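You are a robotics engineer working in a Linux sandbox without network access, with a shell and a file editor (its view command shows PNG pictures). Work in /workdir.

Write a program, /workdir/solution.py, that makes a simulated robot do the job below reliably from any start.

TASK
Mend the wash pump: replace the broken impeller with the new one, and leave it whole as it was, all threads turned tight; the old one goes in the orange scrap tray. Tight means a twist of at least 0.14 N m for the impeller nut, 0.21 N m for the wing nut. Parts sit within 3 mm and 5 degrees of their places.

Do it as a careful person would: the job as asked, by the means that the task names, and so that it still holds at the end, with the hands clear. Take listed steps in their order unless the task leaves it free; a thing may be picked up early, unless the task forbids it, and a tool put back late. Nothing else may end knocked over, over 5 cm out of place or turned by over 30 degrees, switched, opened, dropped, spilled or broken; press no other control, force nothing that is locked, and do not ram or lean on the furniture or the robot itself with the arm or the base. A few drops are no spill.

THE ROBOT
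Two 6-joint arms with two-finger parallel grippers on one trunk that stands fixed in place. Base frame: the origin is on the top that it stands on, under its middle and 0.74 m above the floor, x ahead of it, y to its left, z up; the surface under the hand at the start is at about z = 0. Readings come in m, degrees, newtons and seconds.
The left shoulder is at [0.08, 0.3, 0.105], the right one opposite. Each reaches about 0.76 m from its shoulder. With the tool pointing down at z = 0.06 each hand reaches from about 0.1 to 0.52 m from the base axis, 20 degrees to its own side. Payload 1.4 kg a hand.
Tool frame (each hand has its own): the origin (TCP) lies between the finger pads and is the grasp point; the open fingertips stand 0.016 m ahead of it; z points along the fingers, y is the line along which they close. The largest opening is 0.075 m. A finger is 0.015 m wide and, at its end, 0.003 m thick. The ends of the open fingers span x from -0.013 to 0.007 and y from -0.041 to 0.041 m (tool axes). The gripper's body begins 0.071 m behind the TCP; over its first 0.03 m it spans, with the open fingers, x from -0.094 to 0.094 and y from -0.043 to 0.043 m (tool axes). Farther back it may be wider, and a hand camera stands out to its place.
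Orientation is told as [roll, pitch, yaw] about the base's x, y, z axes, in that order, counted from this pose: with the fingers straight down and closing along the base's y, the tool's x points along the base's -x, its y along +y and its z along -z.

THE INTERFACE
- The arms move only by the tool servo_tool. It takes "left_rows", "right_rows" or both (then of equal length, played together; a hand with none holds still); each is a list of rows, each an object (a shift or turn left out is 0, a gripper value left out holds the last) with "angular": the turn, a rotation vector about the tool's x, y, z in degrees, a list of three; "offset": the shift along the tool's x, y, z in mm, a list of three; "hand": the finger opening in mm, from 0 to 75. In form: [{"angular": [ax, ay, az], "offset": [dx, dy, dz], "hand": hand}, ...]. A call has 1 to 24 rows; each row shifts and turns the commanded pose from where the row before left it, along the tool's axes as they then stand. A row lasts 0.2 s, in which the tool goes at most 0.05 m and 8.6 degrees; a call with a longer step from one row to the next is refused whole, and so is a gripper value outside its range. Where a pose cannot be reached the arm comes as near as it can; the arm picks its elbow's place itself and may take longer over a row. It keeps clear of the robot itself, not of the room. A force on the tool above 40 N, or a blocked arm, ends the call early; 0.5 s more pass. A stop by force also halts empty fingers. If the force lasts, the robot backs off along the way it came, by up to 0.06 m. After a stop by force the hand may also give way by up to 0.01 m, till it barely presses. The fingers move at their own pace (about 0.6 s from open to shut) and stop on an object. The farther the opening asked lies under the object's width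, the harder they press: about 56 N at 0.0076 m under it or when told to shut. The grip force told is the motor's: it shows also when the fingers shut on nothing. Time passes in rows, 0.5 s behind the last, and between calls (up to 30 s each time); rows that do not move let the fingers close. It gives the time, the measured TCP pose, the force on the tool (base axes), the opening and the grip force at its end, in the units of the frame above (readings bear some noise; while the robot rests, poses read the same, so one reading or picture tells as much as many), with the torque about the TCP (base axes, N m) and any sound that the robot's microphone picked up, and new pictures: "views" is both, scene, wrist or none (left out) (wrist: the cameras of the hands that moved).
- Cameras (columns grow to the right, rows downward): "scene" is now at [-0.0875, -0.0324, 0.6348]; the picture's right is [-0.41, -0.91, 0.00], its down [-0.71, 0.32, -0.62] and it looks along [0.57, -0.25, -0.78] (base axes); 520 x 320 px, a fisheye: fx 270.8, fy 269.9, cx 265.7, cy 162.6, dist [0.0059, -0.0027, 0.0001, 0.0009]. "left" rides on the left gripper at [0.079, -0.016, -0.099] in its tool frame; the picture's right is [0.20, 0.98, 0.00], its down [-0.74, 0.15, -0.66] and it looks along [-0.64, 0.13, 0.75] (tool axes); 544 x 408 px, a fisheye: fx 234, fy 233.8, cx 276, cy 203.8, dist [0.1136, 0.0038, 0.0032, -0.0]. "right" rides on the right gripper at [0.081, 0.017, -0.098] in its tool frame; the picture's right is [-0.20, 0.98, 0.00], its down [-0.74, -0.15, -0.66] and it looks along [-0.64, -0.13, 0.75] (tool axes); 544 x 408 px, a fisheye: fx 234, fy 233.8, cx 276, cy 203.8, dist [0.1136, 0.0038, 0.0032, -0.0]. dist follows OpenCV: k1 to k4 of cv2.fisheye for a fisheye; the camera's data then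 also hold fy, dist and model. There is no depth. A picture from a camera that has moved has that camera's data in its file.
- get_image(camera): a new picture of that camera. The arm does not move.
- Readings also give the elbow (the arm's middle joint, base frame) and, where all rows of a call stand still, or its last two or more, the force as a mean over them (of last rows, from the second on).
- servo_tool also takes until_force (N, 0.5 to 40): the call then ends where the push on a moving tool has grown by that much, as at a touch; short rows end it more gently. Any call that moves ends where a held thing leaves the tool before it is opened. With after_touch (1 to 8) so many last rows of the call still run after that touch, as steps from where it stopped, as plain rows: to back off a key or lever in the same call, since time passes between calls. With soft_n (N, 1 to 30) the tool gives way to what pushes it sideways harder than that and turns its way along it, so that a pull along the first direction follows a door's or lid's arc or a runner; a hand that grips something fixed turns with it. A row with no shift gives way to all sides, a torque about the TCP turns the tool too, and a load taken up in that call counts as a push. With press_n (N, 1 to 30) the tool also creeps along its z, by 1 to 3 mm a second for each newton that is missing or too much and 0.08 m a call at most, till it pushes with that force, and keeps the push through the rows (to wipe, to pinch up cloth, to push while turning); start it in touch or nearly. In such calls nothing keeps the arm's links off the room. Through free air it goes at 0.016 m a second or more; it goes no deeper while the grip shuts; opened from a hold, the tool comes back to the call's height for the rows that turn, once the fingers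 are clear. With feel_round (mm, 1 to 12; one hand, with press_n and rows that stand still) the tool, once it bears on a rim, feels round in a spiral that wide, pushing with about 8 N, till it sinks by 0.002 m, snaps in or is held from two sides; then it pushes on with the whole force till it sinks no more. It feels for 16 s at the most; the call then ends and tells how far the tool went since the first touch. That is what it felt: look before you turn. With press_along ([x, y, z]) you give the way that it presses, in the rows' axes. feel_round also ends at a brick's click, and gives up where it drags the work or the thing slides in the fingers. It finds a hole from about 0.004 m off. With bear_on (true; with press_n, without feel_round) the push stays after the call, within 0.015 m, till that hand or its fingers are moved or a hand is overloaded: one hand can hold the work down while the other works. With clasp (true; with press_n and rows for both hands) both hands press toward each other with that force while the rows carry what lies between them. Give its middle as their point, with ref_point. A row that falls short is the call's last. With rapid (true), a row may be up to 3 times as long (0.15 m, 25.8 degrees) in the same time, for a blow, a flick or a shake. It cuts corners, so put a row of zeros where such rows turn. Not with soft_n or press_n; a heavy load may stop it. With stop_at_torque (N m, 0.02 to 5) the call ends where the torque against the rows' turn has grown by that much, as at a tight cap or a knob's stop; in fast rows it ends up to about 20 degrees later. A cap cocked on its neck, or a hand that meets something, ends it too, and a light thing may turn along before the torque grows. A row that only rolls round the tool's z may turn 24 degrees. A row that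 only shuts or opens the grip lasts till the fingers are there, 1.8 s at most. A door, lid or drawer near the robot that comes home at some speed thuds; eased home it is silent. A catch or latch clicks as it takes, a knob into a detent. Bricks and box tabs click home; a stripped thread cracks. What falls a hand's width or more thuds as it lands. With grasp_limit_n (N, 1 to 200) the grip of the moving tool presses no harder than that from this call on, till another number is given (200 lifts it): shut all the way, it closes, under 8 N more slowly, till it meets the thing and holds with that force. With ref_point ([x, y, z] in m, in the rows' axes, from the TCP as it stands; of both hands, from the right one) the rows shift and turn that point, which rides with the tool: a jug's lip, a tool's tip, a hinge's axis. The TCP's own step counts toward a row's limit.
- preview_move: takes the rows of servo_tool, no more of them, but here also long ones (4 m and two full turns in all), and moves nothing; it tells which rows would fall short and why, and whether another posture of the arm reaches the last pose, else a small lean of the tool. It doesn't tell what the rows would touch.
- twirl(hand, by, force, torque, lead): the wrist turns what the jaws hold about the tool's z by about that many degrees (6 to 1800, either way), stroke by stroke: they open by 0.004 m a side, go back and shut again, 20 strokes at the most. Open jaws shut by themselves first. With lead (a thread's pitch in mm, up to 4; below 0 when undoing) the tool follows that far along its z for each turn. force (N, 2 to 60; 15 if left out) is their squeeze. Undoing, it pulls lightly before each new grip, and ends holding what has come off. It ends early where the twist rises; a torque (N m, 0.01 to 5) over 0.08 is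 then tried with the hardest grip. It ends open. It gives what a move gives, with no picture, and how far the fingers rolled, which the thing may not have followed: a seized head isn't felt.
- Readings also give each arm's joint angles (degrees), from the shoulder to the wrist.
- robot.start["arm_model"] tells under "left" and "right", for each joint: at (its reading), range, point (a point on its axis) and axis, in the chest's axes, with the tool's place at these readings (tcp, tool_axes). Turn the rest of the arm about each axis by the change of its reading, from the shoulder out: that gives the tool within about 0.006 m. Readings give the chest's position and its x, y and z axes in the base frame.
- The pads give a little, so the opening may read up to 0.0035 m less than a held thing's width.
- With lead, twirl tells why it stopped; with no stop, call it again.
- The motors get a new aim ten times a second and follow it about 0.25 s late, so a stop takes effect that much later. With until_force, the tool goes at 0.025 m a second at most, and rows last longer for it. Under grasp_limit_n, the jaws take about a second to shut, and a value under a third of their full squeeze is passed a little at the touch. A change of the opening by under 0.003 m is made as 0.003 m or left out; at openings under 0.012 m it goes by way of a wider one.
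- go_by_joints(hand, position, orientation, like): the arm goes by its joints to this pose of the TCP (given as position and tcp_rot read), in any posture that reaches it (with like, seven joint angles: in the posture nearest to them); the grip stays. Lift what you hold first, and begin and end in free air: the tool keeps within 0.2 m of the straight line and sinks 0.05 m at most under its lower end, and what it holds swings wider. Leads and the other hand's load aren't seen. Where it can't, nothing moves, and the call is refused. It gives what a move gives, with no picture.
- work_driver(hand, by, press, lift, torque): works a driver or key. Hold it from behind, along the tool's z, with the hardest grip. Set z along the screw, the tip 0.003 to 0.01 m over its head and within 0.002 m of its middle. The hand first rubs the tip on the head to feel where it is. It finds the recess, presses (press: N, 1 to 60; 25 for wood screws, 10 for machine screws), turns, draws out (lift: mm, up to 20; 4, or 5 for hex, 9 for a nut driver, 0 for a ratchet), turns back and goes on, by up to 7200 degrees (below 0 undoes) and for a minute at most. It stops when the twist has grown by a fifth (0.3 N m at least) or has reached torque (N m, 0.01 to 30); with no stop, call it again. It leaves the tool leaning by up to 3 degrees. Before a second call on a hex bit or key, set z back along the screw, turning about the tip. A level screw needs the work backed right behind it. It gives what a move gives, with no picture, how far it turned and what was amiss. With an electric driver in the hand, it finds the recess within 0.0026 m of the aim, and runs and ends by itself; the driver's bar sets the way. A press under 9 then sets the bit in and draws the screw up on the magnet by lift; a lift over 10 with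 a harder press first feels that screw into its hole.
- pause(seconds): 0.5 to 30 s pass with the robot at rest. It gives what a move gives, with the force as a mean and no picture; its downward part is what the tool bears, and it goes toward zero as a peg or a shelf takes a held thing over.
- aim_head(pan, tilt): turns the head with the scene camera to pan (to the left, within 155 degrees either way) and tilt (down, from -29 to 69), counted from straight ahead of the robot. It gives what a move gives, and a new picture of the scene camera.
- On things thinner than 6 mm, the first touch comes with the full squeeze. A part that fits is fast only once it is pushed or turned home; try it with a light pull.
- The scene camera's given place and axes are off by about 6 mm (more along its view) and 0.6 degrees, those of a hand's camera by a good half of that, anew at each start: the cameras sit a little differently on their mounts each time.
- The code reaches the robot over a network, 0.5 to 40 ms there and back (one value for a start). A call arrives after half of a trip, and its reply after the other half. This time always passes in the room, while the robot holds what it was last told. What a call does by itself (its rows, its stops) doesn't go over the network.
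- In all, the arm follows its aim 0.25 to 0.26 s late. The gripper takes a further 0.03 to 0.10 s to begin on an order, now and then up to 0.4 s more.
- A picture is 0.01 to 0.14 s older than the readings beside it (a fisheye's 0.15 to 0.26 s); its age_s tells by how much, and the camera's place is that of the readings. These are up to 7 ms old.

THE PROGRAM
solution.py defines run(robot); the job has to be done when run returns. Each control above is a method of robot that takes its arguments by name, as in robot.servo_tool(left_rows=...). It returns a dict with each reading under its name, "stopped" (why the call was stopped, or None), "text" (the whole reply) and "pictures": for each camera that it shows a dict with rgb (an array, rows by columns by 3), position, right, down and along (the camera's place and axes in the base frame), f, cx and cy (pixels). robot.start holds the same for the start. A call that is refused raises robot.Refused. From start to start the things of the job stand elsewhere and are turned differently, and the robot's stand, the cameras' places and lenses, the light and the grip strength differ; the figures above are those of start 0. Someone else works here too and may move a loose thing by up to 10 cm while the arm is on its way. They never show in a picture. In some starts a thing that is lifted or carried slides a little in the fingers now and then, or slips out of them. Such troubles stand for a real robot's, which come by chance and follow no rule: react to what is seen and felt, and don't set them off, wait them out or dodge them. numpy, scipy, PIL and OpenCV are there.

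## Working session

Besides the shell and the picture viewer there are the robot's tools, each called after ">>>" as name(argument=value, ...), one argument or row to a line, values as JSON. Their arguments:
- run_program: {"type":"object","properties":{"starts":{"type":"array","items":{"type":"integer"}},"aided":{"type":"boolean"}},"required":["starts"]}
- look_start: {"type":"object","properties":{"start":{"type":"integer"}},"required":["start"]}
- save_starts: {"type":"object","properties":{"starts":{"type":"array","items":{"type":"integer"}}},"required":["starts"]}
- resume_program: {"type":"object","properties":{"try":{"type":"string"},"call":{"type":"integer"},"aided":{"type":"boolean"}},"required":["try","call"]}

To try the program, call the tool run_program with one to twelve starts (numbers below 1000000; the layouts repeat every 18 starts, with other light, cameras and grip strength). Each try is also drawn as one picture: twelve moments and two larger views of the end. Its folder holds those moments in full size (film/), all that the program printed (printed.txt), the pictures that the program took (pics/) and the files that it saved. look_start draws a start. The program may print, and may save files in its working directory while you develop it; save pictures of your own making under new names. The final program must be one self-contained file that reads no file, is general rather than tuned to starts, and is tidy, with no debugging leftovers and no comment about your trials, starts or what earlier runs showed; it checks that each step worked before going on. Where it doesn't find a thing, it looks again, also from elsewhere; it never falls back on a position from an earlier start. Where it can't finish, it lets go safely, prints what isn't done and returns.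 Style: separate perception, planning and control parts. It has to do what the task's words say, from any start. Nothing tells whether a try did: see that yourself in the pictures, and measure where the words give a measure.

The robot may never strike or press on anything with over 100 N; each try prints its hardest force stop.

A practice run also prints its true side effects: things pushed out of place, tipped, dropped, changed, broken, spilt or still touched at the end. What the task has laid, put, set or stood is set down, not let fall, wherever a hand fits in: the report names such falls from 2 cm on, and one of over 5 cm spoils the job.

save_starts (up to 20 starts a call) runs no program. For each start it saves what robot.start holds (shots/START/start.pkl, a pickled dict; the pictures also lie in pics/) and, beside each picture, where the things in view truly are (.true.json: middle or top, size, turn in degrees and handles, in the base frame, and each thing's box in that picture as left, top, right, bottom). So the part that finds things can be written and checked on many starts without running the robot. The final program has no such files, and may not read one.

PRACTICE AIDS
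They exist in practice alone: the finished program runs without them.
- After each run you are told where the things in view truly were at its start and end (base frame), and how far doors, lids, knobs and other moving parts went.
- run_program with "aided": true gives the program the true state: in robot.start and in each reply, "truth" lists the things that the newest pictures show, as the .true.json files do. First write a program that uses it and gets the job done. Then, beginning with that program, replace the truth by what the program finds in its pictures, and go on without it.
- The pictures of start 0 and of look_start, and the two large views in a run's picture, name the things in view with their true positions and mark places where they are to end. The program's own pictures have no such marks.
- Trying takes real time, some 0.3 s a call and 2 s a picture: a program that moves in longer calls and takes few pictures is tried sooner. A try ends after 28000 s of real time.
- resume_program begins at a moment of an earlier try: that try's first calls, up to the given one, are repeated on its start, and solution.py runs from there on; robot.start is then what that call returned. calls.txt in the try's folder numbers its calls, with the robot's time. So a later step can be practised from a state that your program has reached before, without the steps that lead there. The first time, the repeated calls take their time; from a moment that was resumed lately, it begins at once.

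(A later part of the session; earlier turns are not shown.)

```bash
cd /workdir && cat src/e_belief.py src/f_world.py
```

```text
# ======================================================================================
# Perception: one Kalman filter over the arms' errors and the places of all things
# ======================================================================================

class Belief:
    """The joint covariance of the small errors of all frames."""

    SHAPE_NOISE = spread((0.15, 0.15, 0.15, 0.08, 0.08, 0.12))

    def __init__(self):
        self.covariance = np.zeros((0, 0))
        self.members = []

    def enrol(self, member, size):
        start = len(self.covariance)
        self.covariance = np.pad(self.covariance, (0, size))
        self.members.append(member)
        return slice(start, start + size)

    def remap(self, slot, matrix):
        """The errors in the slot become the matrix times what they were."""
        self.covariance[slot, :] = matrix @ self.covariance[slot, :]
        self.covariance[:, slot] = self.covariance[:, slot] @ matrix.T

    def loosen(self, slot, covariance):
        self.covariance[slot, slot] += covariance

    def relation(self, frame, observer):
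        """A frame's pose in the observer's frame, and how that changes with the errors."""
        T, rates = frame.locate()
        origin, origin_rates = observer.locate()
        return inverse(origin) @ T, adjoint(inverse(T)) @ (rates - origin_rates)

    def expect(self, frame, observer):
        T, rates = self.relation(frame, observer)
        return T, rates @ self.covariance @ rates.T + self.SHAPE_NOISE

    def absorb(self, frame, observer, fit):
        """Takes in a fit that was made with `expect` as its prior."""
        T, rates = self.relation(frame, observer)
        link = self.covariance @ rates.T
        prior = rates @ link + self.SHAPE_NOISE
        gain = link @ np.linalg.inv(prior)
        target = fit.T
        change = np.zeros(len(link))
        for _ in range(2):
            step = gain @ (step_of(inverse(T) @ target) + rates @ change) - change
            change += step
            for member in self.members:
                member.correct(step[member.slot])
            T = self.relation(frame, observer)[0]
        shrink = np.linalg.solve(np.eye(6) + fit.information @ prior, fit.information)
        self.covariance -= link @ shrink @ link.T
        self.covariance = (self.covariance + self.covariance.T) / 2


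class Frame:
    """A pose within a parent frame, or within the base frame if there is no parent."""

    def __init__(self, belief, parent=None, T=np.eye(4), sigmas=np.zeros(6)):
        self.belief, self.slot = belief, belief.enrol(self, 6)
        self.put(parent, T, sigmas)

    def put(self, parent, T, sigmas):
        self.parent, self.T = parent, T
        self.belief.remap(self.slot, np.zeros((6, 6)))
        self.loosen(sigmas)

    def loosen(self, sigmas):
        self.belief.loosen(self.slot, spread(sigmas))

    def displace(self, step):
        """The frame moves by a known step in its own axes."""
        self.T = self.T @ step
        self.belief.remap(self.slot, adjoint(inverse(step)))

    def hand_over(self, parent, sigmas):
        """From now on the frame rides with another parent; it stays where it is."""
        T, rates = self.belief.relation(self, parent or Origin(self.belief))
        change = np.eye(rates.shape[1])
        change[self.slot] = rates
        self.belief.covariance = change @ self.belief.covariance @ change.T
        self.parent, self.T = parent, T
        self.loosen(sigmas)

    def correct(self, step):
        self.T = self.T @ nudge(step)

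    def locate(self):
        origin, rates = (self.parent or Origin(self.belief)).locate()
        T = origin @ self.T
        rates[:, self.slot] += adjoint(T)
        return T, rates

    @property
    def place(self):
        return self.parent.place @ self.T if self.parent else self.T

    @property
    def position(self):
        return self.place[:3, 3]


class Origin:
    def __init__(self, belief):
        self.size = len(belief.covariance)

    def locate(self):
        return np.eye(4), np.zeros((6, self.size))


class Chain:
    """An arm's kinematics, from the model that the robot gives."""

    def __init__(self, model, chest):
        self.joints = [i for i, axis in enumerate(model['axis']) if np.linalg.norm(axis) > 0.5]
        self.rest, self.limits, axes, points = (
            np.array(model[key], float)[self.joints] for key in ('at', 'range', 'axis', 'point'))
        self.axes = axes / np.linalg.norm(axes, axis=1)[:, None] @ chest[:3, :3].T
        self.points = carry(chest, points * 1000)
        self.tool = chest @ pose(np.array(model['tcp']) * 1000, squared(np.array(model['tool_axes']).T))

    def forward(self, angles):
        """The tool's pose, and its step in the base frame for one degree of each joint."""
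        axes, origin, rates = np.eye(3), np.zeros(3), np.empty((6, 6))
        for number, (axis, point, angle) in enumerate(zip(self.axes, self.points, angles - self.rest)):
            rates[:3, number], rates[3:, number] = origin + axes @ point, axes @ axis
            axes = axes @ turn(axis * angle)
            origin = rates[:3, number] - axes @ point
        rates[:3] = np.radians(np.cross(rates[:3].T, rates[3:].T).T)
        return pose(origin, axes) @ self.tool, rates

    def bearing(self, point):
        return heading(point - self.points[0])

    def seed(self, T):
        """Joint angles that face the pose, with the elbow up."""
        wrist = carry(T @ inverse(self.tool), self.points[-1])
        bearing = self.bearing(wrist) - self.bearing(self.points[-1])
        roll = wrap(heading((T @ inverse(self.tool))[:3, 0]) - bearing)
        return self.rest + np.array([bearing * self.axes[0, 2], 0, 0, 0, 0, roll * self.axes[-1, 2]])

    def solve(self, T, angles=None):
        angles = self.seed(T) if angles is None else np.array(angles)
        for _ in range(25):
            now, rates = self.forward(angles)
            miss = step_of(inverse(now) @ T)
            if np.abs(miss).max() < 0.005:
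                return angles
            step = np.linalg.solve(adjoint(inverse(now)) @ rates + 1e-7 * np.eye(6), miss)
            angles = angles + step * min(1, 25 / np.abs(step).max())
        return None

    def slack(self, angles):
        """How far the joints are from their nearest limit."""
        if angles is None:
            return -90.0
        return min((angles - self.limits[:, 0]).min(), (self.limits[:, 1] - angles).min())


class ToolFrame:
    """Where the tool truly is: each joint is off its reading by a fixed offset and by some play."""

    OFFSET = np.array([1.0, 1.2, 1.5, 2.5, 2.5, 2.5])
    PLAY = np.array([0.10, 0.10, 0.12, 0.20, 0.20, 0.20])
    PLAY_SPAN = 12.0

    def __init__(self, belief, chain, camera_side):
        self.belief, self.chain, self.camera_side, self.slot = belief, chain, camera_side, belief.enrol(self, 12)
        belief.loosen(self.slot, np.diag(np.r_[self.OFFSET, self.PLAY] ** 2))
        self.play = slice(self.slot.start + 6, self.slot.stop)
        self.errors = np.zeros(12)
        self.angles = chain.rest

    @property
    def bias(self):
        return self.errors[:6] + self.errors[6:]

    def read(self, T):
        """Takes the tool's pose as read; the play fades as the joints move."""
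        angles = self.chain.solve(T, self.angles)
        if angles is None or self.chain.slack(angles) < -3:
            angles = self.chain.solve(T)
        moved = np.abs(angles - self.angles)
        kept = np.exp(-np.hypot(moved, 0.3 * moved.max()) / self.PLAY_SPAN)
        self.belief.remap(self.play, np.diag(kept))
        self.belief.loosen(self.play, np.diag(self.PLAY ** 2 * (1 - kept ** 2)))
        self.errors[6:] *= kept
        self.angles = angles

    def strain(self):
        """A force on the tool has come or gone, and the arm bends by more than it reads."""
        self.belief.loosen(self.play, np.diag((2 * self.PLAY) ** 2))

    def correct(self, step):
        self.errors += step

    def locate(self):
        T, joint_rates = self.chain.forward(self.angles + self.bias)
        rates = np.zeros((6, len(self.belief.covariance)))
        rates[:, self.slot] = np.tile(joint_rates, 2)
        return T, rates

    @property
    def place(self):
        return self.chain.forward(self.angles + self.bias)[0]

    def angles_for(self, T, near=None):
        """The joint readings at which the tool is truly at T, or None."""
        angles = self.chain.solve(T, None if near is None else near + self.bias)
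        return None if angles is None else angles - self.bias

    def slack(self, T):
        return self.chain.slack(self.angles_for(T))


# ======================================================================================
# Perception: the things of the job, how they are followed and how they are found
# ======================================================================================

NEAR_LIMIT, FAR_LIMIT = 80, 490      # the work is done between these distances ahead of the robot


class Thing(Frame):
    """A thing stands in the base frame, or rides on the pump or in a hand."""

    def __init__(self, belief, kind, seat=None):
        super().__init__(belief)
        self.kind, self.seat = kind, seat
        self.lost = True
        self.landmark = False     # whether its edges count in fitting what it rides on
        self.unwound = 0.0        # of a nut on the pump: the turns from its seat

    @property
    def held(self):
        return isinstance(self.parent, ToolFrame)

    @property
    def mishap(self):
        """The covariance of a slide in the fingers, or of a small push."""
        if self.held:
            return self.in_fingers((2.5, 0.3, 2.5, 1.5, 6, 3))
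        if self.kind is MOTOR:
            return spread((4, 4, 0.3, 0.2, 0.2, 2))
        return spread((5, 5, 2, 2, 2, 6))

    def take(self, tool):
        """The fingers have shut on it, which has set it square and midway between them."""
        T = inverse(tool.place) @ self.place
        T = turned(T, (np.degrees(np.arcsin(T[1, 2])) * -1, 0, 0), carry(T, self.kind.tips * UP))
        self.put(tool, shifted(T, (0, -carry(T, self.kind.tips * UP)[1], 0)), np.zeros(6))
        self.belief.loosen(self.slot, self.in_fingers((0.7, 0.2, 0.7, 0.8, 1.5, 7 if self.kind is WING_NUT else 1)))
        self.landmark = False

    def in_fingers(self, sigmas):
        """The covariance of errors along and about the axes of the tool that holds it."""
        return spread(sigmas, inverse(self.T) @ pose((0, 0, 10)))

    def stand(self):
        """The hand has let it go on something level."""
        self.hand_over(None, (0.5, 0.5, 0.5, 0, 0, 2))
        self.displace(inverse(self.T) @ upright(*self.position, yaw_of(self.T)))
        self.belief.remap(self.slot, np.diag([1.0, 1, 1, 0, 0, 1]))
        self.loosen((0, 0, 0, 0.5, 0.5, 0))


class World:
    SURE = 0.42           # the support from which a fit is believed where the thing was expected
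    SURER = 0.5           # the same for a thing that was searched for
    GREEN = 0.06

    def __init__(self):
        self.belief = Belief()
        self.pump, self.tray = Thing(self.belief, MOTOR), Thing(self.belief, TRAY)
        self.housing = Thing(self.belief, HOUSING, pose(PLATE * UP))
        self.ring = Thing(self.belief, GUIDE_RING, pose(PLATE * UP))
        self.cap = Thing(self.belief, CAP, pose(CAP_SEAT * UP))
        self.old = Thing(self.belief, OLD_IMPELLER, pose(IMPELLER_SEAT * UP))
        self.new = Thing(self.belief, NEW_IMPELLER, pose(IMPELLER_SEAT * UP))
        self.nuts = [Thing(self.belief, WING_NUT, pose(stud + WING_SEAT * UP)) for stud in STUDS]
        fitted = [self.housing, self.ring, self.cap, self.old] + self.nuts
        self.things = [self.pump, self.tray, self.new] + fitted
        for part in fitted:
            part.put(self.pump, part.seat, (0.1, 0.1, 0.1, 0.1, 0.1, 0.1))
            part.lost, part.landmark = False, part.kind is not WING_NUT
        self.cells = np.array([(x, y, BOARD) for x in range(NEAR_LIMIT, FAR_LIMIT, 5) for y in range(-640, 641, 5)])
        self.bare = np.zeros(len(self.cells), bool)

    def others(self, thing=None):
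        """The things, apart from one and what rides on it, whose places are known."""
        return [other for other in self.things if other is not thing and not other.lost
                and not (other.parent is self.pump and (thing is self.pump or self.pump.lost))]

    def off_seat(self, part):
        """A part's pose in the frame of its seat."""
        return inverse(self.pump.place @ part.seat) @ part.place

    def looks(self, thing):
        shape = Shape().add(thing.kind.shape)
        for rider in self.things:
            if rider.parent is thing and not rider.lost:
                shape.add(rider.kind.shape, rider.T, rider.landmark)
        return shape

    def screen(self, view, thing=None):
        """All that may hide a thing, in the camera's frame."""
        screen, back = Shape().add(view.screen), inverse(view.camera.place)
        for other in self.others(thing):
            screen.add(other.kind.shape, back @ other.place, False)
        return screen

    def colour_share(self, view, kind, T, screen):
        """How much of a thing's top has its colour; a half if too little of it shows."""
        radius, height = kind.face
        points = carry(T, [radius * direction(angle) + height * UP for angle in range(0, 360, 15)])
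        points = points[view.shows(points, screen)]
        if len(points) < 5:
            return 0.5
        warmth, greenness = view.tints(points)
        return np.mean((kind.warmth[0] < warmth) & (warmth < kind.warmth[1]) & (greenness < self.GREEN))

    def see_fingers(self, view, tool, opening):
        """Corrects the place of a hand's camera by the fingers; tells whether they were found."""
        T, covariance = self.belief.expect(tool, view.camera)
        fit = Fitter(view, finger_edges(opening, inverse(T)[:3, 3]), Shape(), T, covariance).best(5)
        if fit.support > self.SURE:
            self.belief.absorb(tool, view.camera, fit)
        return fit.support > self.SURE

    def see(self, view, thing):
        """Corrects the belief by a picture; tells whether the thing is about where it was expected."""
        shape, screen = self.looks(thing), self.screen(view, thing)
        T, covariance = self.belief.expect(thing, view.camera)
        fit = Fitter(view, shape, screen, T, covariance).best()
        upset = Fitter(view, shape, screen, T, covariance + thing.mishap).best()
        moved = upset.support > max(fit.support + 0.1, self.SURE)
        fit = upset if moved else fit
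        if fit.support < self.SURE or self.colour_share(view, thing.kind, fit.T, screen) < 0.5:
            return False
        if moved:
            self.belief.loosen(thing.slot, thing.mishap)
        self.belief.absorb(thing, view.camera, fit)
        return True

    def turn_scores(self, view, thing):
        """How well the picture agrees with each turn of a thing about its axis, in steps of five degrees."""
        T, covariance = self.belief.expect(thing, view.camera)
        return Fitter(view, thing.kind.shape, self.screen(view, thing), T, covariance).turn_scores(T, thing.kind.period)

    def fit_freely(self, view, thing, screen, T):
        """The best fit near a pose, with the thing turned in any way about its axis."""
        shape, covariance = self.looks(thing), spread((5, 5, 5, 4, 4, 6))
        fitter = Fitter(view, shape, screen, T, covariance)
        fit = fitter.refine(T, (5, 4, 3, 2, 1.5, 1.5))
        if not thing.kind.period:
            return fit
        scores = fitter.turn_scores(fit.T, thing.kind.period)
        peaks = np.where((scores >= np.roll(scores, 1)) & (scores >= np.roll(scores, -1)), scores, 0)
        guesses = [fit.T @ upright(0, 0, 0, 5 * index) for index in np.argsort(-peaks)[:3]]
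        fits = [Fitter(view, shape, screen, guess, covariance).refine(guess) for guess in guesses]
        return max([fit] + fits, key=lambda each: each.support)

    def leads(self, view, thing, screen, centre, reach, floor):
        """Poses on a level near a point where the picture has edges like the thing's, the likeliest first."""
        shape, back, tile = self.looks(thing), inverse(view.camera.place), spread((9, 9, 0.5, 0.3, 0.3, 0.3))
        offsets = 45.0 * np.arange(-int(reach / 45), int(reach / 45) + 1)
        spots = [centre[:2] + (x, y) for x in offsets for y in offsets if np.hypot(x, y) <= reach + 20]
        guesses = [back @ upright(x, y, floor) for x, y in spots if NEAR_LIMIT < x < FAR_LIMIT]
        if thing.kind is TRAY:
            guesses = [T @ upright(0, 0, 0, yaw) for T in guesses if self.colour_share(view, TRAY, T, screen) > 0.5
                       for yaw in range(0, 90, 10)]
        leads = [lead for T in guesses for lead in Fitter(view, shape, screen, T, tile).starts(2)]
        taken = [other.position for other in self.others(thing) if other not in (self.pump, self.tray)]
        for _, T in sorted(leads, key=lambda lead: -lead[0]):
            position = carry(view.camera.place, T[:3, 3])
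            if all(np.linalg.norm(position - other) > 8 for other in taken):
                taken.append(position)
                if self.colour_share(view, thing.kind, T, screen) > 0.55:
                    yield T

    def search(self, view, thing, centre, reach, floor=BOARD):
        """Looks for a thing that stands on a level anywhere near a point; tells whether it is there."""
        screen = self.screen(view, thing)
        fits = [self.fit_freely(view, thing, screen, T)
                for T in islice(self.leads(view, thing, screen, centre, reach, floor), 5)]
        fits = [fit for fit in fits if fit.support > self.SURER and fit.count > 0.35 * len(thing.kind.shape.edges)
                and self.colour_share(view, thing.kind, fit.T, screen) > 0.75]
        if not fits:
            return False
        T = max(fits, key=lambda fit: fit.support).T
        place = view.camera.place @ T
        rocking = {MOTOR: 0.15, TRAY: 1.5}.get(thing.kind, 5)
        thing.put(None, upright(*place[:2, 3], floor, yaw_of(place)), (30, 30, 0.3 + rocking / 2, rocking, rocking, 10))
        thing.lost = False
        fitter = Fitter(view, self.looks(thing), screen, *self.belief.expect(thing, view.camera))
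        self.belief.absorb(thing, view.camera, fitter.refine(T))
        return True

    def search_pump(self, view, part):
        """Looks for a lost part on its seat, then lying on the pump; tells whether it is there."""
        was, height = part.place, np.clip(part.unwound, 0, THREAD)
        part.put(self.pump, raised(part.seat, height), (0.7, 0.7, 1.5, 1, 1, 1))
        part.landmark = False
        if part.kind is WING_NUT:
            part.displace(upright(0, 0, 0, 5 * np.argmax(self.turn_scores(view, part))))
        elif part.kind is GUIDE_RING:
            part.displace(upright(0, 0, 0, yaw_of(inverse(part.place) @ was)))
        if self.see(view, part) and np.hypot(*self.off_seat(part)[:2, 3]) < 3:
            part.lost = False
            return True
        part.put(None, was, np.ones(6))
        floors = [PLATE] + [WING_SEAT] * (self.housing.parent is self.pump and not self.housing.lost)
        return any(self.search(view, part, self.pump.position, 70, self.pump.position[2] + floor) for floor in floors)

    def map_board(self, view, within=None):
        """Notes which cells of the board the picture shows bare."""
        chosen = np.nonzero(np.ones(len(self.cells)) if within is None else within)[0]
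        points = carry(inverse(view.camera.place), self.cells[chosen])
        seen = view.shows(points, self.screen(view))
        if seen.any():
            warmth, greenness = view.tints(points[seen])
            self.bare[chosen[seen]] = (greenness > self.GREEN) & (warmth > -0.2)

    def is_bare(self, points):
        """Whether the board is bare under some points and a little way round them."""
        low, high = points.min(0)[:2] - 12, points.max(0)[:2] + 12
        under = ((self.cells[:, :2] >= low) & (self.cells[:, :2] <= high)).all(1)
        return low[0] > NEAR_LIMIT and self.bare[under].mean() > 0.985
```

```bash
cd /workdir && cat src/a_geometry.py src/b_shapes.py src/g_planning.py
```

```text
from dataclasses import dataclass
from functools import cached_property, lru_cache, partial
from itertools import islice

import cv2
import numpy as np
from scipy.spatial import ConvexHull
from scipy.spatial.transform import Rotation

# ======================================================================================
# Geometry. Lengths are mm, angles degrees, poses 4 x 4 matrices.
# ======================================================================================

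UP = np.array([0.0, 0.0, 1.0])
TOOL_DOWN = np.diag([-1.0, 1.0, -1.0])


def turn(vector):
    return cv2.Rodrigues(np.radians(np.asarray(vector, float)))[0]


def turn_vector(matrix):
    return Rotation.from_matrix(matrix).as_rotvec(degrees=True)


def squared(matrix):
    """The rotation nearest to a matrix of rounded axes."""
    left, _, right = np.linalg.svd(matrix)
    return left @ right


def pose(position=(0, 0, 0), axes=np.eye(3)):
    result = np.eye(4)
    result[:3, :3], result[:3, 3] = axes, position
    return result


def upright(x, y, z, yaw=0.0):
    return pose((x, y, z), turn((0, 0, yaw)))


def inverse(T):
    return pose(-T[:3, :3].T @ T[:3, 3], T[:3, :3].T)


def carry(T, points):
    return np.asarray(points, float) @ T[:3, :3].T + T[:3, 3]


def nudge(step):
    """The pose that shifts by step[:3] and turns by step[3:]."""
    return pose(step[:3], turn(step[3:6]))


def step_of(T):
    return np.r_[T[:3, 3], turn_vector(T[:3, :3])]


def shifted(T, shift):
    return pose(shift) @ T


def raised(T, height):
    return shifted(T, height * UP)


def turned(T, vector, about):
    """T turned by a rotation vector about a point, both in the outer frame."""
    axes = turn(vector)
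    return pose(about - axes @ about, axes) @ T


def between(A, B, share):
    """The pose so far along the straight way from A to B."""
    swing = turn_vector(A[:3, :3].T @ B[:3, :3])
    return pose(A[:3, 3] + share * (B[:3, 3] - A[:3, 3]), A[:3, :3] @ turn(share * swing))


def gap(A, B):
    """The distance and the angle between two poses."""
    step = step_of(inverse(A) @ B)
    return np.linalg.norm(step[:3]), np.linalg.norm(step[3:])


def adjoint(T):
    """Maps a small step in the inner frame of T to the same step in its outer frame."""
    result = np.zeros((6, 6))
    result[:3, :3] = result[3:, 3:] = T[:3, :3]
    result[:3, 3:] = np.radians(np.cross(T[:3, 3], T[:3, :3].T).T)
    return result


def spread(sigmas, frame=np.eye(4)):
    """The covariance, in the outer frame, of independent errors in the axes of `frame`."""
    scaled = adjoint(frame) * np.asarray(sigmas, float)
    return scaled @ scaled.T


def heading(vector):
    return np.degrees(np.arctan2(vector[1], vector[0]))


def direction(angle):
    return np.array([np.cos(np.radians(angle)), np.sin(np.radians(angle)), 0.0])


def yaw_of(T):
    return heading(T[:3, 0])


def tilt_of(T):
    return np.degrees(np.arccos(np.clip(T[2, 2], -1, 1)))


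def wrap(angle, period=360.0):
    return (angle + period / 2) % period - period / 2


def flat_distance(a, b):
    return np.hypot(a[0] - b[0], a[1] - b[1])


# ======================================================================================
# Perception: shapes. A shape has edges to be looked for and solids that hide edges.
# ======================================================================================

class Tube:
    """A round solid along the z of `frame`, with or without a bore."""

    def __init__(self, frame, radius, low, high, bore=0.0):
        self.frame, self.radius, self.low, self.high, self.bore = frame, radius, low, high, bore

    def moved(self, T):
        return Tube(T @ self.frame, self.radius, self.low, self.high, self.bore)

    def hides(self, points, eye):
        back = inverse(self.frame)
        start = carry(back, points)
        ray = carry(back, eye) - start
        length = np.linalg.norm(ray, axis=1)
        ray /= length[:, None]
        rise = np.where(np.abs(ray[:, 2]) < 1e-9, 1e-9, ray[:, 2])
        ends = (self.low - start[:, 2]) / rise, (self.high - start[:, 2]) / rise
        near, far = np.maximum(np.minimum(*ends), 0), np.minimum(np.maximum(*ends), length)
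        a = (ray[:, :2] ** 2).sum(1) + 1e-12
        b = (start[:, :2] * ray[:, :2]).sum(1)
        c = (start[:, :2] ** 2).sum(1)

        def inside(radius):
            root = np.sqrt(np.maximum(b * b - a * (c - radius ** 2), 0))
            return np.maximum(np.minimum((root - b) / a, far) - np.maximum((-root - b) / a, near), 0)

        return inside(self.radius - 0.15) - (inside(self.bore + 0.15) if self.bore else 0) > 0.3

    def distance(self, points):
        local = carry(inverse(self.frame), points)
        radial = np.hypot(local[:, 0], local[:, 1])
        out = np.maximum(radial - self.radius, self.bore - radial if self.bore else -np.inf)
        over = np.maximum(local[:, 2] - self.high, self.low - local[:, 2])
        return np.hypot(np.maximum(out, 0), np.maximum(over, 0)) + np.minimum(np.maximum(out, over), 0)


class Block:
    """A convex solid, given by its faces as rows of outward normal and offset."""

    def __init__(self, faces):
        self.faces = faces

    @classmethod
    def around(cls, corners, margin=0.0):
        return cls(np.unique(ConvexHull(corners).equations.round(6), axis=0) - [0, 0, 0, margin])

    def moved(self, T):
        return Block(self.faces @ inverse(T))

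    def hides(self, points, eye):
        start = points @ self.faces[:, :3].T + self.faces[:, 3] + 0.15
        rate = (eye - points) @ self.faces[:, :3].T
        rate = np.where(np.abs(rate) < 1e-9, 1e-9, rate)
        cross = -start / rate
        near = np.where(rate < 0, cross, 0).max(1)
        far = np.where(rate > 0, cross, 1).min(1)
        return (far - near) * np.linalg.norm(eye - points, axis=1) > 0.3

    def distance(self, points):
        return (points @ self.faces[:, :3].T + self.faces[:, 3]).max(1)


def box_corners(xs, ys, zs):
    return np.array([(x, y, z) for x in xs for y in ys for z in zs], float)


class Shape:
    """Each edge point is a row: place, tangent, sign and bulge.

    The sign is +1 where the edge's left side (a ring's inside) is the brighter, 0 where either may be.
    An edge with a bulge is a flank of a round bar of that radius, so it shifts with the point of view.
    """

    def __init__(self):
        self.edges, self.solids = np.zeros((0, 8)), []

    def curve(self, points, tangents, sign=0, bulge=0.0):
        rows = np.c_[points, np.broadcast_to(tangents, points.shape), np.full(len(points), sign)]
        for side in ((-1, 1) if bulge else (0,)):
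            self.edges = np.vstack([self.edges, np.c_[rows, np.full(len(points), side * bulge)]])
        return self

    def ring(self, radius, z, count, sign=0, bulge=0.0, frame=np.eye(4)):
        angles = np.linspace(0, 2 * np.pi, count, endpoint=False)
        cos, sin, flat = np.cos(angles), np.sin(angles), np.zeros(count)
        points = carry(frame, np.c_[radius * cos, radius * sin, flat + z])
        return self.curve(points, np.c_[-sin, cos, flat] @ frame[:3, :3].T, sign, bulge)

    def line(self, a, b, count, sign=0, bulge=0.0):
        a, b = np.asarray(a, float), np.asarray(b, float)
        points = a + (b - a) * ((np.arange(count) + 0.5) / count)[:, None]
        return self.curve(points, (b - a) / np.linalg.norm(b - a), sign, bulge)

    def outline(self, corners, count, sign=0):
        for a, b in zip(corners, np.roll(corners, -1, axis=0)):
            self.line(a, b, count, sign)
        return self

    def tube(self, radius, low, high, count=0, bore=0.0, frame=np.eye(4)):
        """A round solid; with a count, its two flanks are edges too."""
        self.solids.append(Tube(frame, radius, low, high, bore))
        return self.line(*carry(frame, [low * UP, high * UP]), count, bulge=radius) if count else self

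    def block(self, corners, margin=0.0):
        self.solids.append(Block.around(corners, margin))
        return self

    def add(self, other, T=np.eye(4), edges=True):
        self.solids += [solid.moved(T) for solid in other.solids]
        if edges:
            rows = np.c_[carry(T, other.edges[:, :3]), other.edges[:, 3:6] @ T[:3, :3].T, other.edges[:, 6:]]
            self.edges = np.vstack([self.edges, rows])
        return self

    def edges_from(self, eye):
        points, tangents, bulge = self.edges[:, :3], self.edges[:, 3:6], self.edges[:, 7:]
        aside = np.cross(tangents, eye - points)
        distance = np.linalg.norm(aside, axis=1, keepdims=True) + 1e-9
        aside /= distance
        facing = np.minimum(np.abs(bulge) / distance, 1)
        flanks = np.abs(bulge) * facing * np.cross(aside, tangents) + bulge * np.sqrt(1 - facing ** 2) * aside
        return np.c_[points + flanks, self.edges[:, 3:7]]

    def hides(self, points, eye):
        hidden = np.zeros(len(points), bool)
        for solid in self.solids:
            hidden |= solid.hides(points, eye)
        return hidden

    def distance(self, points):
        return np.min([solid.distance(points) for solid in self.solids] + [np.full(len(points), 1e3)], axis=0)


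# ======================================================================================
# Planning: how parts are held, where they are put, and ways that keep the gripper clear
# ======================================================================================

def down(position, yaw):
    """The tool pointing straight down, with its camera looking towards `yaw`."""
    return pose(position, turn((0, 0, yaw)) @ TOOL_DOWN)


def tool_yaw(T):
    return heading(T[:3, 1]) - 90


def hold_of(kind, yaw, pitch):
    """The tool's pose in the frame of a part that it holds, pitched about the line of closing."""
    T = down((kind.tips + 16) * UP, yaw)
    T = turned(T, -pitch * T[:3, 1], (kind.tips + 6) * UP)
    return raised(T, kind.tips - carry(T, [(7, 0, 16), (-13, 0, 16)])[:, 2].min())


def within_reach(tool, T, slack=3.0, most=55.0):
    """T with the fingers leaning away from the arm's base as far as the wrist needs it, or None."""
    axis, fingertips, lean = direction(tool.chain.bearing(T[:3, 3]) - 90), carry(T, (0, 0, 10)), 0.0
    while lean <= most:
        candidate = turned(T, lean * axis, fingertips)
        lack = slack - tool.slack(candidate)
        if lack <= 0:
            return candidate
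        lean += min(0.2 + lack / 2, 4)
    return None


def skin(corners, spacing):
    """Points all over the convex hull of some corners."""
    points = []
    for triangle in corners[ConvexHull(corners).simplices]:
        count = int(np.linalg.norm(triangle - np.roll(triangle, 1, 0), axis=1).max() / spacing) + 1
        shares = np.array([(a, b, count - a - b) for a in range(count + 1) for b in range(count + 1 - a)])
        points.append(shares @ triangle / count)
    points = np.vstack([corners] + points)
    return points[np.unique(np.round(points / (0.7 * spacing)), axis=0, return_index=True)[1]]


@lru_cache(maxsize=None)
def gripper_points(opening, camera_side):
    spacings = (5, 9, 5, 9, 16, 18, 16)
    return np.vstack([skin(*pair) for pair in zip(gripper_pieces(opening, camera_side), spacings)])


@lru_cache(maxsize=None)
def part_points(kind):
    rims = [carry(solid.frame, [solid.radius * direction(angle) + z * UP
                                for angle in range(0, 360, 20) for z in (solid.low, solid.high)])
            for solid in kind.shape.solids if isinstance(solid, Tube)]
    return np.vstack(rims + [kind.shape.edges[:, :3]])


def clearance(points, T, obstacles):
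    return obstacles.distance(carry(T, points)).min()


class Planner:
    PITCHES = (0, 2, 4, 6, 8, 11, 14, 18, 22, 26, 30)
    MARGIN = 14.0
    PUMP_BERTH = 185.0    # from the pump's axis to a parked part, so that the gripper's body clears the pump

    def __init__(self, world, tools):
        self.world, self.tools = world, tools
        self.room = Shape().tube(50, -50, 700).block(box_corners((FAR_LIMIT + 10, 900), (-900, 900), (0, 270)))
        for tool in tools:
            self.room.tube(62, -50, 150, frame=pose(tool.chain.points[0] * (1, 1, 0)))

    def obstacles(self, without=None):
        shape = Shape().add(self.room)
        for thing in self.world.others(without):
            if not thing.held:
                shape.add(thing.kind.shape, thing.place, False)
        return shape

    def nearest_tools(self, point):
        return sorted(self.tools, key=lambda tool: flat_distance(tool.chain.points[0], point))

    def route(self, tool, start, goal, points):
        """Joint angles that lead up, across and down with the points clear of everything, or None."""
        first, last = tool.angles_for(start, tool.angles), tool.angles_for(goal)
        if tool.chain.slack(last) < 0:
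            return None
        obstacles = self.obstacles()
        ends = [(T[:3, 3], clearance(points, T, obstacles) - 2) for T in (start, goal)]

        def is_clear(a, b):
            for share in np.linspace(0, 1, int(np.abs(b - a).max() / 3) + 3)[1:]:
                T = tool.chain.forward(a + (b - a) * share + tool.bias)[0]
                needed = min([self.MARGIN] + [room + 0.25 * flat_distance(end, T[:3, 3]) for end, room in ends])
                if clearance(points, T, obstacles) < needed:
                    return False
            return True

        def above(T, height):
            if T[2, 3] > height - 5:
                return []
            T = within_reach(tool, raised(T, height - T[2, 3]))
            return [None if T is None else tool.angles_for(T)]

        if flat_distance(start[:3, 3], goal[:3, 3]) < 30 and is_clear(first, last):
            return [last]
        lowest = max(start[2, 3], goal[2, 3], BOARD + 45 + start[2, 3] - carry(start, points)[:, 2].min())
        for height in lowest + np.arange(0, 200, 25):
            waypoints = above(start, height) + above(goal, height) + [last]
            if all(angles is not None for angles in waypoints) and all(map(is_clear, [first] + waypoints, waypoints)):
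                return waypoints
        return None

    def awkwardness(self, tool, kind, T, lift, obstacles):
        """The cost of taking or leaving a part with the tool at T; infinite where that cannot be done."""
        if tool.slack(raised(T, lift)) < 1.5 or tool.slack(T) < 1.5:
            return np.inf
        points = gripper_points(int(kind.gape), tool.camera_side)
        room = clearance(points[points[:, 2] < 8], T, obstacles)
        twist = abs(wrap(tool_yaw(T) - tool.chain.bearing(T[:3, 3])))
        return twist / 30 + max(0, 16 - room) + 40 * abs(T[2, 1]) if room > 2 else np.inf

    def handiest(self, tool, part, hold, places, lift):
        """The cost and the best of some places for a part that is held so, or None."""
        obstacles = self.obstacles(part)
        options = [(self.awkwardness(tool, part.kind, place @ hold, lift, obstacles), place) for place in places]
        cost, place = min(options, key=lambda option: option[0])
        return place if cost < np.inf else None

    def turned_ways(self, tool, hold, place):
        """A place turned about its axis so that the tool faces in various ways."""
        ahead = tool.chain.bearing(place[:3, 3]) - tool_yaw(place @ hold)
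        return [place @ upright(0, 0, 0, ahead + twist) for twist in range(-90, 91, 30)]

    def on_pump(self, tool, part, hold):
        """The part's place on the pump, if the tool can bring it there."""
        seat, lift = self.world.pump.place @ part.seat, part.kind.entry + 4
        if part.kind.tight:
            ways = self.turned_ways(tool, hold, seat)
            return ways[-1] if min(tool.slack(raised(way @ hold, lift)) for way in ways[2:5]) > 0.5 else None
        keeps_its_turn = part.kind in (HOUSING, GUIDE_RING)
        return self.handiest(tool, part, hold, [seat] if keeps_its_turn else self.turned_ways(tool, hold, seat), lift)

    def in_tray(self, tool, part, hold):
        floor = upright(*self.world.tray.position + TRAY_FLOOR * UP)
        return self.handiest(tool, part, hold, self.turned_ways(tool, hold, floor), 10)

    def on_board(self, tool, part, hold):
        """A free place on the board: large parts stay near the pump, small ones go to the far edge."""
        world, kind = self.world, part.kind
        spots = world.cells[world.bare & (world.cells[:, :2] % 15 == 5).all(1)]
        away = np.hypot(*(spots - world.pump.position)[:, :2].T)
        reach = np.hypot(*(spots - tool.chain.points[0])[:, :2].T)
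        order = np.argsort(away + 3 * np.maximum(reach - 350, 0) - (2 * spots[:, 0] if kind.radius < 20 else 0))
        order = order[((away > self.PUMP_BERTH - 0.3 * kind.radius) & (reach > 175) & (reach < 470))[order]]
        obstacles, tried = self.obstacles(part), []
        for spot in spots[order]:
            if obstacles.distance([spot + 5 * UP])[0] < min(kind.radius, 50) + 28:
                continue
            if any(flat_distance(spot, other) < 30 for other in tried):
                continue
            ways = [upright(*spot, yaw_of(part.place))] if kind is HOUSING else self.turned_ways(tool, hold, pose(spot))
            if self.has_room(part, ways[0], obstacles):
                place = self.handiest(tool, part, hold, ways, 10)
                tried.append(spot)
                if place is not None or len(tried) == 5:
                    return place
        return None

    def has_room(self, part, place, obstacles):
        points = carry(place, part_points(part.kind))
        return self.world.is_bare(points) and obstacles.distance(points).min() > 24

    def grasp(self, part, destination):
        """A tool and a hold with which a part can be taken and brought to its destination, or None."""
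        kind, obstacles = part.kind, self.obstacles(part)
        seated = part.parent is self.world.pump
        for pitch in self.PITCHES:
            for tool in self.nearest_tools(part.position):
                ahead = tool.chain.bearing(part.position) - yaw_of(part.place)
                yaws = (0, 180) if kind is WING_NUT else ahead + np.arange(-105, 106, 15)
                holds = [hold_of(kind, yaw, pitch) for yaw in yaws]
                if seated and kind.tight:
                    holds = holds[:1] if self.on_pump(tool, part, holds[0]) is not None else []
                else:
                    lift = kind.entry + 4 if seated else 10
                    costs = [self.awkwardness(tool, kind, part.place @ hold, lift, obstacles) for hold in holds]
                    holds = [holds[index] for index in np.argsort(costs) if costs[index] < np.inf]
                for hold in holds[:len(holds) if kind in (HOUSING, GUIDE_RING) and not seated else 1]:
                    if destination(tool, part, hold) is not None:
                        return tool, hold
        return None
```

```bash
cd /workdir && cat src/h_hand.py src/i_lookout.py src/j_nuts.py
```

```text
# ======================================================================================
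# Control: the head, and one arm with its gripper and camera. Poses are true ones, not readings.
# ======================================================================================

class Trouble(Exception):
    """A step did not work out."""


class Head:
    def __init__(self, robot, belief):
        self.robot, self.neck = robot, Frame(belief)
        self.camera = Frame(belief, self.neck, np.eye(4), (5, 5, 9, 0.6, 0.6, 0.6))

    def look(self, pan):
        picture = self.robot.aim_head(pan=pan, tilt=62 - abs(pan) / 7)['pictures']['scene']
        self.neck.put(None, camera_pose(picture), (1, 1, 1, 0.1, 0.1, 0.1))
        return View(picture, self.camera, Shape())


class Hand:
    MOST_ROWS = 24

    def __init__(self, robot, side, belief):
        start = robot.start
        chest = pose(np.array(start['chest position']) * 1000, squared(np.array(start['chest axes'], float).T))
        self.robot, self.side = robot, side
        self.chain = Chain(start['arm_model'][side], chest)
        self.tool = ToolFrame(belief, self.chain, 1 if side == 'right' else -1)
        self.note(start)
        self.aim = self.reading
        self.mount = inverse(self.reading) @ camera_pose(start['pictures'][side])
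        self.camera = Frame(belief, self.tool, self.mount, (3, 3, 4.5, 0.4, 0.4, 0.4))
        self.load = None
        self.still, self.retired = True, False

    def note(self, reply):
        def value(name):
            return np.array(reply[f'{self.side}_{name}'], float)

        axes = Rotation.from_euler('xyz', value('tcp_rot'), degrees=True).as_matrix() @ TOOL_DOWN
        self.reading = pose(value('position') * 1000, axes)
        self.force = value('mean force' if f'{self.side}_mean force' in reply else 'wrist_force')
        self.torque, self.opening, self.squeeze = value('wrist_torque'), value('opening') * 1000, value('grasp_force')
        self.tool.read(self.reading)

    @property
    def place(self):
        return self.tool.place

    @property
    def aimed(self):
        """The true pose that the arm was last sent to."""
        return self.chain.forward(self.chain.solve(self.aim, self.tool.angles) + self.tool.bias)[0]

    @property
    def miss(self):
        """The step from where the arm is read to where it was sent, which friction has left."""
        return step_of(inverse(self.reading) @ self.aim)

    @property
    def points(self):
        """Points all over the gripper and its load, in the tool's frame."""
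        points = gripper_points(5 * int(np.ceil(self.opening / 5)), self.tool.camera_side)
        return np.vstack([points, carry(self.load.T, part_points(self.load.kind))]) if self.load else points

    def holds(self, kind):
        return self.squeeze > 5 and abs(self.opening - kind.width) < 2.5

    def play(self, rows, **options):
        """Sends rows; tells whether they all ran."""
        for first in range(0, len(rows), self.MOST_ROWS):
            reply = self.robot.servo_tool(**{f'{self.side}_rows': rows[first:first + self.MOST_ROWS]}, **options)
            self.note(reply)
            stopped = reply['stopped'] or 'out of reach' in reply['text']
            self.still = not stopped and len(rows) > 1 and not rows[-1] and not rows[-2]
            if stopped:
                self.aim = self.reading
            if self.load and ('left the tool' in (reply['stopped'] or '') or not self.holds(self.load.kind)):
                part, self.load = self.load, None
                part.put(None, part.place, np.ones(6))
                part.lost = True
                raise Trouble(f'the {part.kind.name} has slipped out of the fingers')
            if stopped:
                return False
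        return True

    def rows_along(self, readings, pace, swing):
        rows = []
        for goal in readings:
            start = self.aim
            distance, angle = gap(start, goal)
            count = max(1, int(np.ceil(distance / pace - 1e-6)), int(np.ceil(angle / swing - 1e-6)))
            for number in range(count):
                following = between(start, goal, (number + 1) / count)
                step = step_of(inverse(self.aim) @ following)
                rows.append({'offset': step[:3].tolist(), 'angular': step[3:].tolist()})
                self.aim = following
        return rows

    def rows_through(self, poses, pace=30.0, swing=8.0):
        """Rows that lead through true poses, leaning a little where the wrist is at its limit."""
        poses = [within_reach(self.tool, T, 0.3, 6) for T in poses]
        if any(T is None for T in poses):
            raise Trouble(f'the {self.side} arm cannot reach there')
        return self.rows_along([self.chain.forward(self.tool.angles_for(T))[0] for T in poses], pace, swing)

    def move(self, T, pace=30.0, trim=False, **options):
        """Goes straight to a pose; with trim it also makes up for its sideways miss so far."""
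        start, miss, up = self.aimed, np.clip(self.miss, -4, 4), self.reading[2, :3]
        distance, angle = gap(start, T)
        count = int(np.ceil(max(distance / 30, angle / 7, 0.01)))
        rows = self.rows_through([between(start, T, (n + 1) / count) for n in range(count)], pace, 7.5)
        if trim:
            rows[0]['offset'] = (rows[0]['offset'] + 0.8 * (miss[:3] - up * (up @ miss[:3]))).tolist()
            rows[0]['angular'] = (rows[0]['angular'] + 0.8 * np.clip(miss[3:], -0.7, 0.7)).tolist()
        return self.play(rows + [{}, {}], **options)

    def swing(self, waypoints, opening=None):
        """Goes through joint angles, each leg straight in the joints."""
        readings, start = [], self.chain.solve(self.aim, self.tool.angles)
        for goal in waypoints:
            distance, angle = gap(self.chain.forward(start)[0], self.chain.forward(goal)[0])
            count = int(np.ceil(max(distance / 27, angle / 7.3, np.abs(goal - start).max() / 9, 0.01)))
            readings += [self.chain.forward(start + (goal - start) * (n + 1) / count)[0] for n in range(count)]
            start = goal
        rows = self.rows_along(readings, 40.0, 8.5)
        if opening is not None:
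            rows[len(rows) // 2]['hand'] = float(opening)
        return self.play(rows + [{}, {}])

    def settle(self, tolerance=0.6, tries=2):
        """Makes up for what friction leaves between the aim and the reading."""
        for _ in range(tries):
            miss = np.clip(self.miss, -4, 4)
            if np.linalg.norm(miss[:3]) < tolerance and np.linalg.norm(miss[3:]) < tolerance:
                break
            self.play([{'offset': miss[:3].tolist(), 'angular': miss[3:].tolist()}, {}, {}])

    def grip(self, opening):
        self.play([{'hand': float(opening)}, {}, {}])

    def look(self):
        if not self.still:
            self.play([{}, {}])
        picture = self.robot.get_image(camera=self.side)['pictures'][self.side]
        self.reading = camera_pose(picture) @ inverse(self.mount)
        self.tool.read(self.reading)
        return View(picture, self.camera, Shape().add(gripper_screen(round(float(self.opening))), inverse(self.camera.T)))


class Arms:
    """Both arms. One works at a time, while the other waits to the side."""

    WAITING_HEIGHT = 185.0

    def __init__(self, robot, world):
        self.hands = [Hand(robot, side, world.belief) for side in ('left', 'right')]
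        self.planner = Planner(world, [hand.tool for hand in self.hands])

    def hand_of(self, tool):
        return next(hand for hand in self.hands if hand.tool is tool)

    def travel(self, hand, T, opening=None):
        """Brings a hand to a pose, leaning as it must, by a clear way."""
        for other in self.hands:
            if other is not hand:
                self.retire(other)
        hand.retired = False
        self.go(hand, T, opening)

    def go(self, hand, T, opening=None):
        goal, points = within_reach(hand.tool, T), hand.points
        if opening is not None:
            points = np.vstack([points, gripper_points(int(opening), hand.tool.camera_side)])
        waypoints = None if goal is None else self.planner.route(hand.tool, hand.aimed, goal, points)
        if waypoints is None:
            raise Trouble(f'there is no clear way for the {hand.side} arm')
        if not hand.swing(waypoints, opening):
            raise Trouble(f'the {hand.side} arm was stopped on its way')

    def retire(self, hand):
        if not hand.retired:
            outward = -55 * hand.tool.camera_side
            self.go(hand, down(hand.chain.points[0] * (1, 1, 0) + 260 * direction(outward) + self.WAITING_HEIGHT * UP, outward))
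            hand.retired = True

    def rise(self, hand, height):
        """Straight up, for as long as nothing holds the hand back; tells whether it got there."""
        goal = within_reach(hand.tool, raised(hand.aimed, height), 1.0)
        return goal is not None and hand.move(goal, 20 if hand.load is None else 8)


# ======================================================================================
# Control: where the cameras are taken to learn about the arms and to find things
# ======================================================================================

class Lookout:
    PUMP_OUTLOOKS = ((20, 190, 0), (10, 175, -80), (20, 165, 0), (10, 175, 80), (40, 185, 30))

    def __init__(self, robot, world, arms):
        self.world, self.arms, self.head = world, arms, Head(robot, world.belief)
        self.middle = np.array([(NEAR_LIMIT + FAR_LIMIT) / 2, 0, 0])

    def survey(self):
        """Takes the arms out of the head's view, finds the things and maps the bare board."""
        world = self.world
        for hand in self.arms.hands:
            self.arms.retire(hand)
        for pan in (0, -35, 35):
            view = self.head.look(pan)
            for thing in (world.pump, world.tray, world.new):
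                if thing.lost:
                    world.search(view, thing, self.middle, 620)
            world.map_board(view, ~world.bare)
            if not any(thing.lost for thing in world.things):
                break
        if world.pump.lost:
            self.find(world.pump)

    def calibrate(self):
        """Learns how each hand's camera and joints are off, and how the wing nuts are turned."""
        world, scores = self.world, 0
        for hand in self.arms.hands:
            self.learn_camera(hand)
            for short, height, twist in self.PUMP_OUTLOOKS:
                self.hover(hand, world.pump.position, height, twist, short)
                view = self.spot(hand, world.pump)
                scores = scores + np.array([world.turn_scores(view, nut) for nut in world.nuts])
        for nut, row in zip(world.nuts, scores):
            nut.displace(upright(0, 0, 0, 5 * np.argmax(row)))

    def learn_camera(self, hand):
        found = 0
        for bearing in (0, 25, -25):
            place = hand.chain.points[0] * (1, 1, 0) + 240 * direction(bearing) + 180 * UP
            self.arms.travel(hand, down(place, bearing), 45)
            for opening in (45, 15, 75):
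                hand.grip(opening)
                found += self.world.see_fingers(hand.look(), hand.tool, hand.opening)
            if found >= 3:
                return
        if not found:
            raise Trouble(f'the {hand.side} camera does not show the fingers')

    def hover(self, hand, point, height, twist=0.0, short=0.0):
        """Holds a hand's camera over a point."""
        bearing = hand.chain.bearing(point)
        reach = max(flat_distance(point, hand.chain.points[0]) - short, 170)
        place = hand.chain.points[0] * (1, 1, 0) + reach * direction(bearing) + height * UP
        self.arms.travel(hand, down(place, bearing + twist), None if hand.load else 75)

    def spot(self, hand, thing):
        """Looks where a thing should be, and round there if it has been moved."""
        view = hand.look()
        if self.world.see(view, thing) or self.world.search(view, thing, thing.position, 135):
            return view
        thing.lost = True
        raise Trouble(f'the {thing.kind.name} is not where it was')

    def look_round(self, thing, point, twists=(0, -70, 70)):
        """Looks for a thing near a point with a hand's camera; tells whether it was found."""
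        world, point = self.world, np.array(point)
        hands = [self.arms.hand_of(tool) for tool in self.arms.planner.nearest_tools(point)]
        near_pump = not world.pump.lost and thing is not world.pump and flat_distance(point, world.pump.position) < 150
        height = 190 if near_pump or thing.kind.radius > 50 else 130
        for twist in twists:
            try:
                self.hover(hands[0], point, height, twist, 10)
            except Trouble:
                continue
            view = hands[0].look()
            if near_pump and world.see(view, world.pump) and thing.seat is not None and world.search_pump(view, thing):
                return True
            if world.search(view, thing, point, 180):
                return True
        return False

    def find(self, thing):
        """Looks for a lost thing where it was last, then with the head, then all over the table."""
        if np.any(thing.position) and self.look_round(thing, thing.position):
            return
        if thing.kind.radius > 20:
            for pan in (0, -35, 35):
                for hand in self.arms.hands:
                    self.arms.retire(hand)
                if self.world.search(self.head.look(pan), thing, self.middle, 620):
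                    thing.lost = True
                    if self.look_round(thing, thing.position):
                        return
        points = [(x, y, 0) for x in (190, 350) for y in range(-450, 451, 180)]
        for point in sorted(points, key=lambda point: flat_distance(point, thing.position)):
            if self.look_round(thing, point, (0,)):
                return
        raise Trouble(f'the {thing.kind.name} cannot be found')


# ======================================================================================
# Control: turning a nut on the pump
# ======================================================================================

class Spanner:
    """Works a nut half a turn at a time. A twist is the tool's yaw from straight away from its arm."""

    LIGHT = 3.0           # how far under the nut's width the fingers are sent for spinning it
    SNUG = 0.09           # the torque that tells that the nut has come down on its seat

    def __init__(self, world, hand, nut, pitch):
        self.world, self.hand, self.nut, self.pitch = world, hand, nut, pitch
        self.ahead = hand.chain.bearing(nut.position)

    @property
    def twist(self):
        return wrap(tool_yaw(self.hand.aimed) - self.ahead)

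    @property
    def first_twist(self):
        """Where the fingers take hold to undo the nut: for a wing nut, on the faces of its wings."""
        if self.nut.kind.period:
            return wrap(yaw_of(self.nut.place) - self.ahead + 18, 180) - 18
        return -90.0

    def pose_at(self, twist, lift=0.0):
        place = self.nut.place
        return raised(place @ hold_of(self.nut.kind, self.ahead + twist - yaw_of(place), self.pitch), lift)

    def rows_to(self, twist, step, lift=0.0, lead=0.0):
        start = self.twist
        shares = np.linspace(0, 1, int(np.ceil(abs(twist - start) / step - 0.05)) + 1)[1:]
        poses = [self.pose_at(start + share * (twist - start), lift + share * lead) for share in shares]
        return self.hand.rows_through(poses, 40.0, 25.5)

    def turn_to(self, twist, step, hard=False, press=0.0, **options):
        """Shuts on the nut and turns it, following its thread; tells whether it went all the way."""
        hand, nut, start = self.hand, self.nut, self.twist
        height = np.clip(nut.unwound, 0, THREAD)
        lead = np.clip(nut.unwound + (twist - start) / 360, 0, THREAD) - height
        shut = [] if hand.squeeze > (35 if hard else 5) else [{'hand': 0.0 if hard else nut.kind.width - self.LIGHT}]
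        done = hand.play(shut + self.rows_to(twist, step, -press, lead) + [{}], rapid=True, **options)
        nut.unwound += (self.twist - start) / 360
        nut.displace(upright(0, 0, np.clip(nut.unwound, 0, THREAD) - height, self.twist - start))
        return done

    def go_back(self, twist, look=False):
        """Opens and turns the hand alone, for a new stroke."""
        hand = self.hand
        if not hand.play([{'hand': float(self.nut.kind.gape)}] + self.rows_to(twist, 22.5) + [{}] * (1 + look), rapid=True):
            raise Trouble(f'the fingers have caught on the {self.nut.kind.name}')
        self.world.pump.loosen((0.15, 0.15, 0, 0, 0, 0.1))
        if look:
            self.world.see(hand.look(), self.world.pump)
            hand.move(self.pose_at(twist), trim=True)

    def take_hold(self):
        """Shuts on the nut; where its wings are in the way, tries again a little further round."""
        hand, nut = self.hand, self.nut
        for _ in range(6):
            hand.grip(nut.kind.width - self.LIGHT)
            if hand.holds(nut.kind):
                if nut.kind.period:
                    nut.displace(upright(0, 0, 0, wrap(tool_yaw(hand.aimed) - yaw_of(nut.place), 180)))
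                return
            if hand.opening < nut.kind.width:
                break
            self.go_back(wrap(self.twist - 30 + 18, 180) - 18)
        hand.grip(nut.kind.gape)
        nut.lost = True
        raise Trouble(f'the fingers do not get hold of the {nut.kind.name}')

    def undo(self):
        """Turns the nut off its thread and lifts it off the pin."""
        hand, nut = self.hand, self.nut
        self.take_hold()
        for stroke in range(24):
            seized = nut.unwound < 0.2
            self.turn_to(90, 8 if seized and stroke == 0 else 22.5, hard=seized)
            if not hand.holds(nut.kind):
                self.go_back(self.twist - 30)
                self.take_hold()
                continue
            if nut.unwound > THREAD + 0.25:
                hand.grip(nut.kind.width - 4.5)
                if hand.move(self.pose_at(90, nut.kind.entry - THREAD + 4), 1.5, until_force=9):
                    nut.displace(pose((nut.kind.entry - THREAD + 4) * UP))
                    return
                hand.move(self.pose_at(90))
            self.go_back(-90, look=stroke % 4 == 0)
        raise Trouble(f'the {nut.kind.name} does not come off')

    def felt_torque(self):
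        """The torque against doing the nut up."""
        readings = []
        for _ in range(2):
            self.hand.play([{}])
            readings.append(self.hand.torque[2])
        return np.mean(readings)

    def do_up(self):
        """Turns the nut, which the hand holds on the start of its thread, down to its seat and tight."""
        nut = self.nut
        for stroke in range(30):
            starting, ending = nut.unwound > THREAD - 1.4, nut.unwound < 1.2
            if self.turn_to(-90, 11.25 if starting or ending else 22.5, press=1.0 * starting, stop_at_torque=self.SNUG):
                if nut.unwound < -3:
                    break
                self.go_back(90, look=stroke % 4 == 1)
            elif self.felt_torque() > self.SNUG:
                if nut.unwound > 2:
                    raise Trouble(f'the {nut.kind.name} has gone on askew')
                nut.unwound = 0.0
                return self.tighten()
            elif self.twist < -80:
                self.go_back(self.twist + 180)
        nut.unwound = THREAD
        raise Trouble(f'the {nut.kind.name} has not found its thread')

    def tighten(self):
        target, torque = self.nut.kind.tight, 0.0
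        for _ in range(60):
            if self.twist < -100:
                self.go_back(self.twist + 180)
            self.turn_to(self.twist - (3 if torque > target / 2 else 6), 6, hard=True)
            torque = self.felt_torque()
            if torque >= target:
                self.nut.unwound = 0.0
                return
        raise Trouble(f'the {self.nut.kind.name} does not get tight')
```

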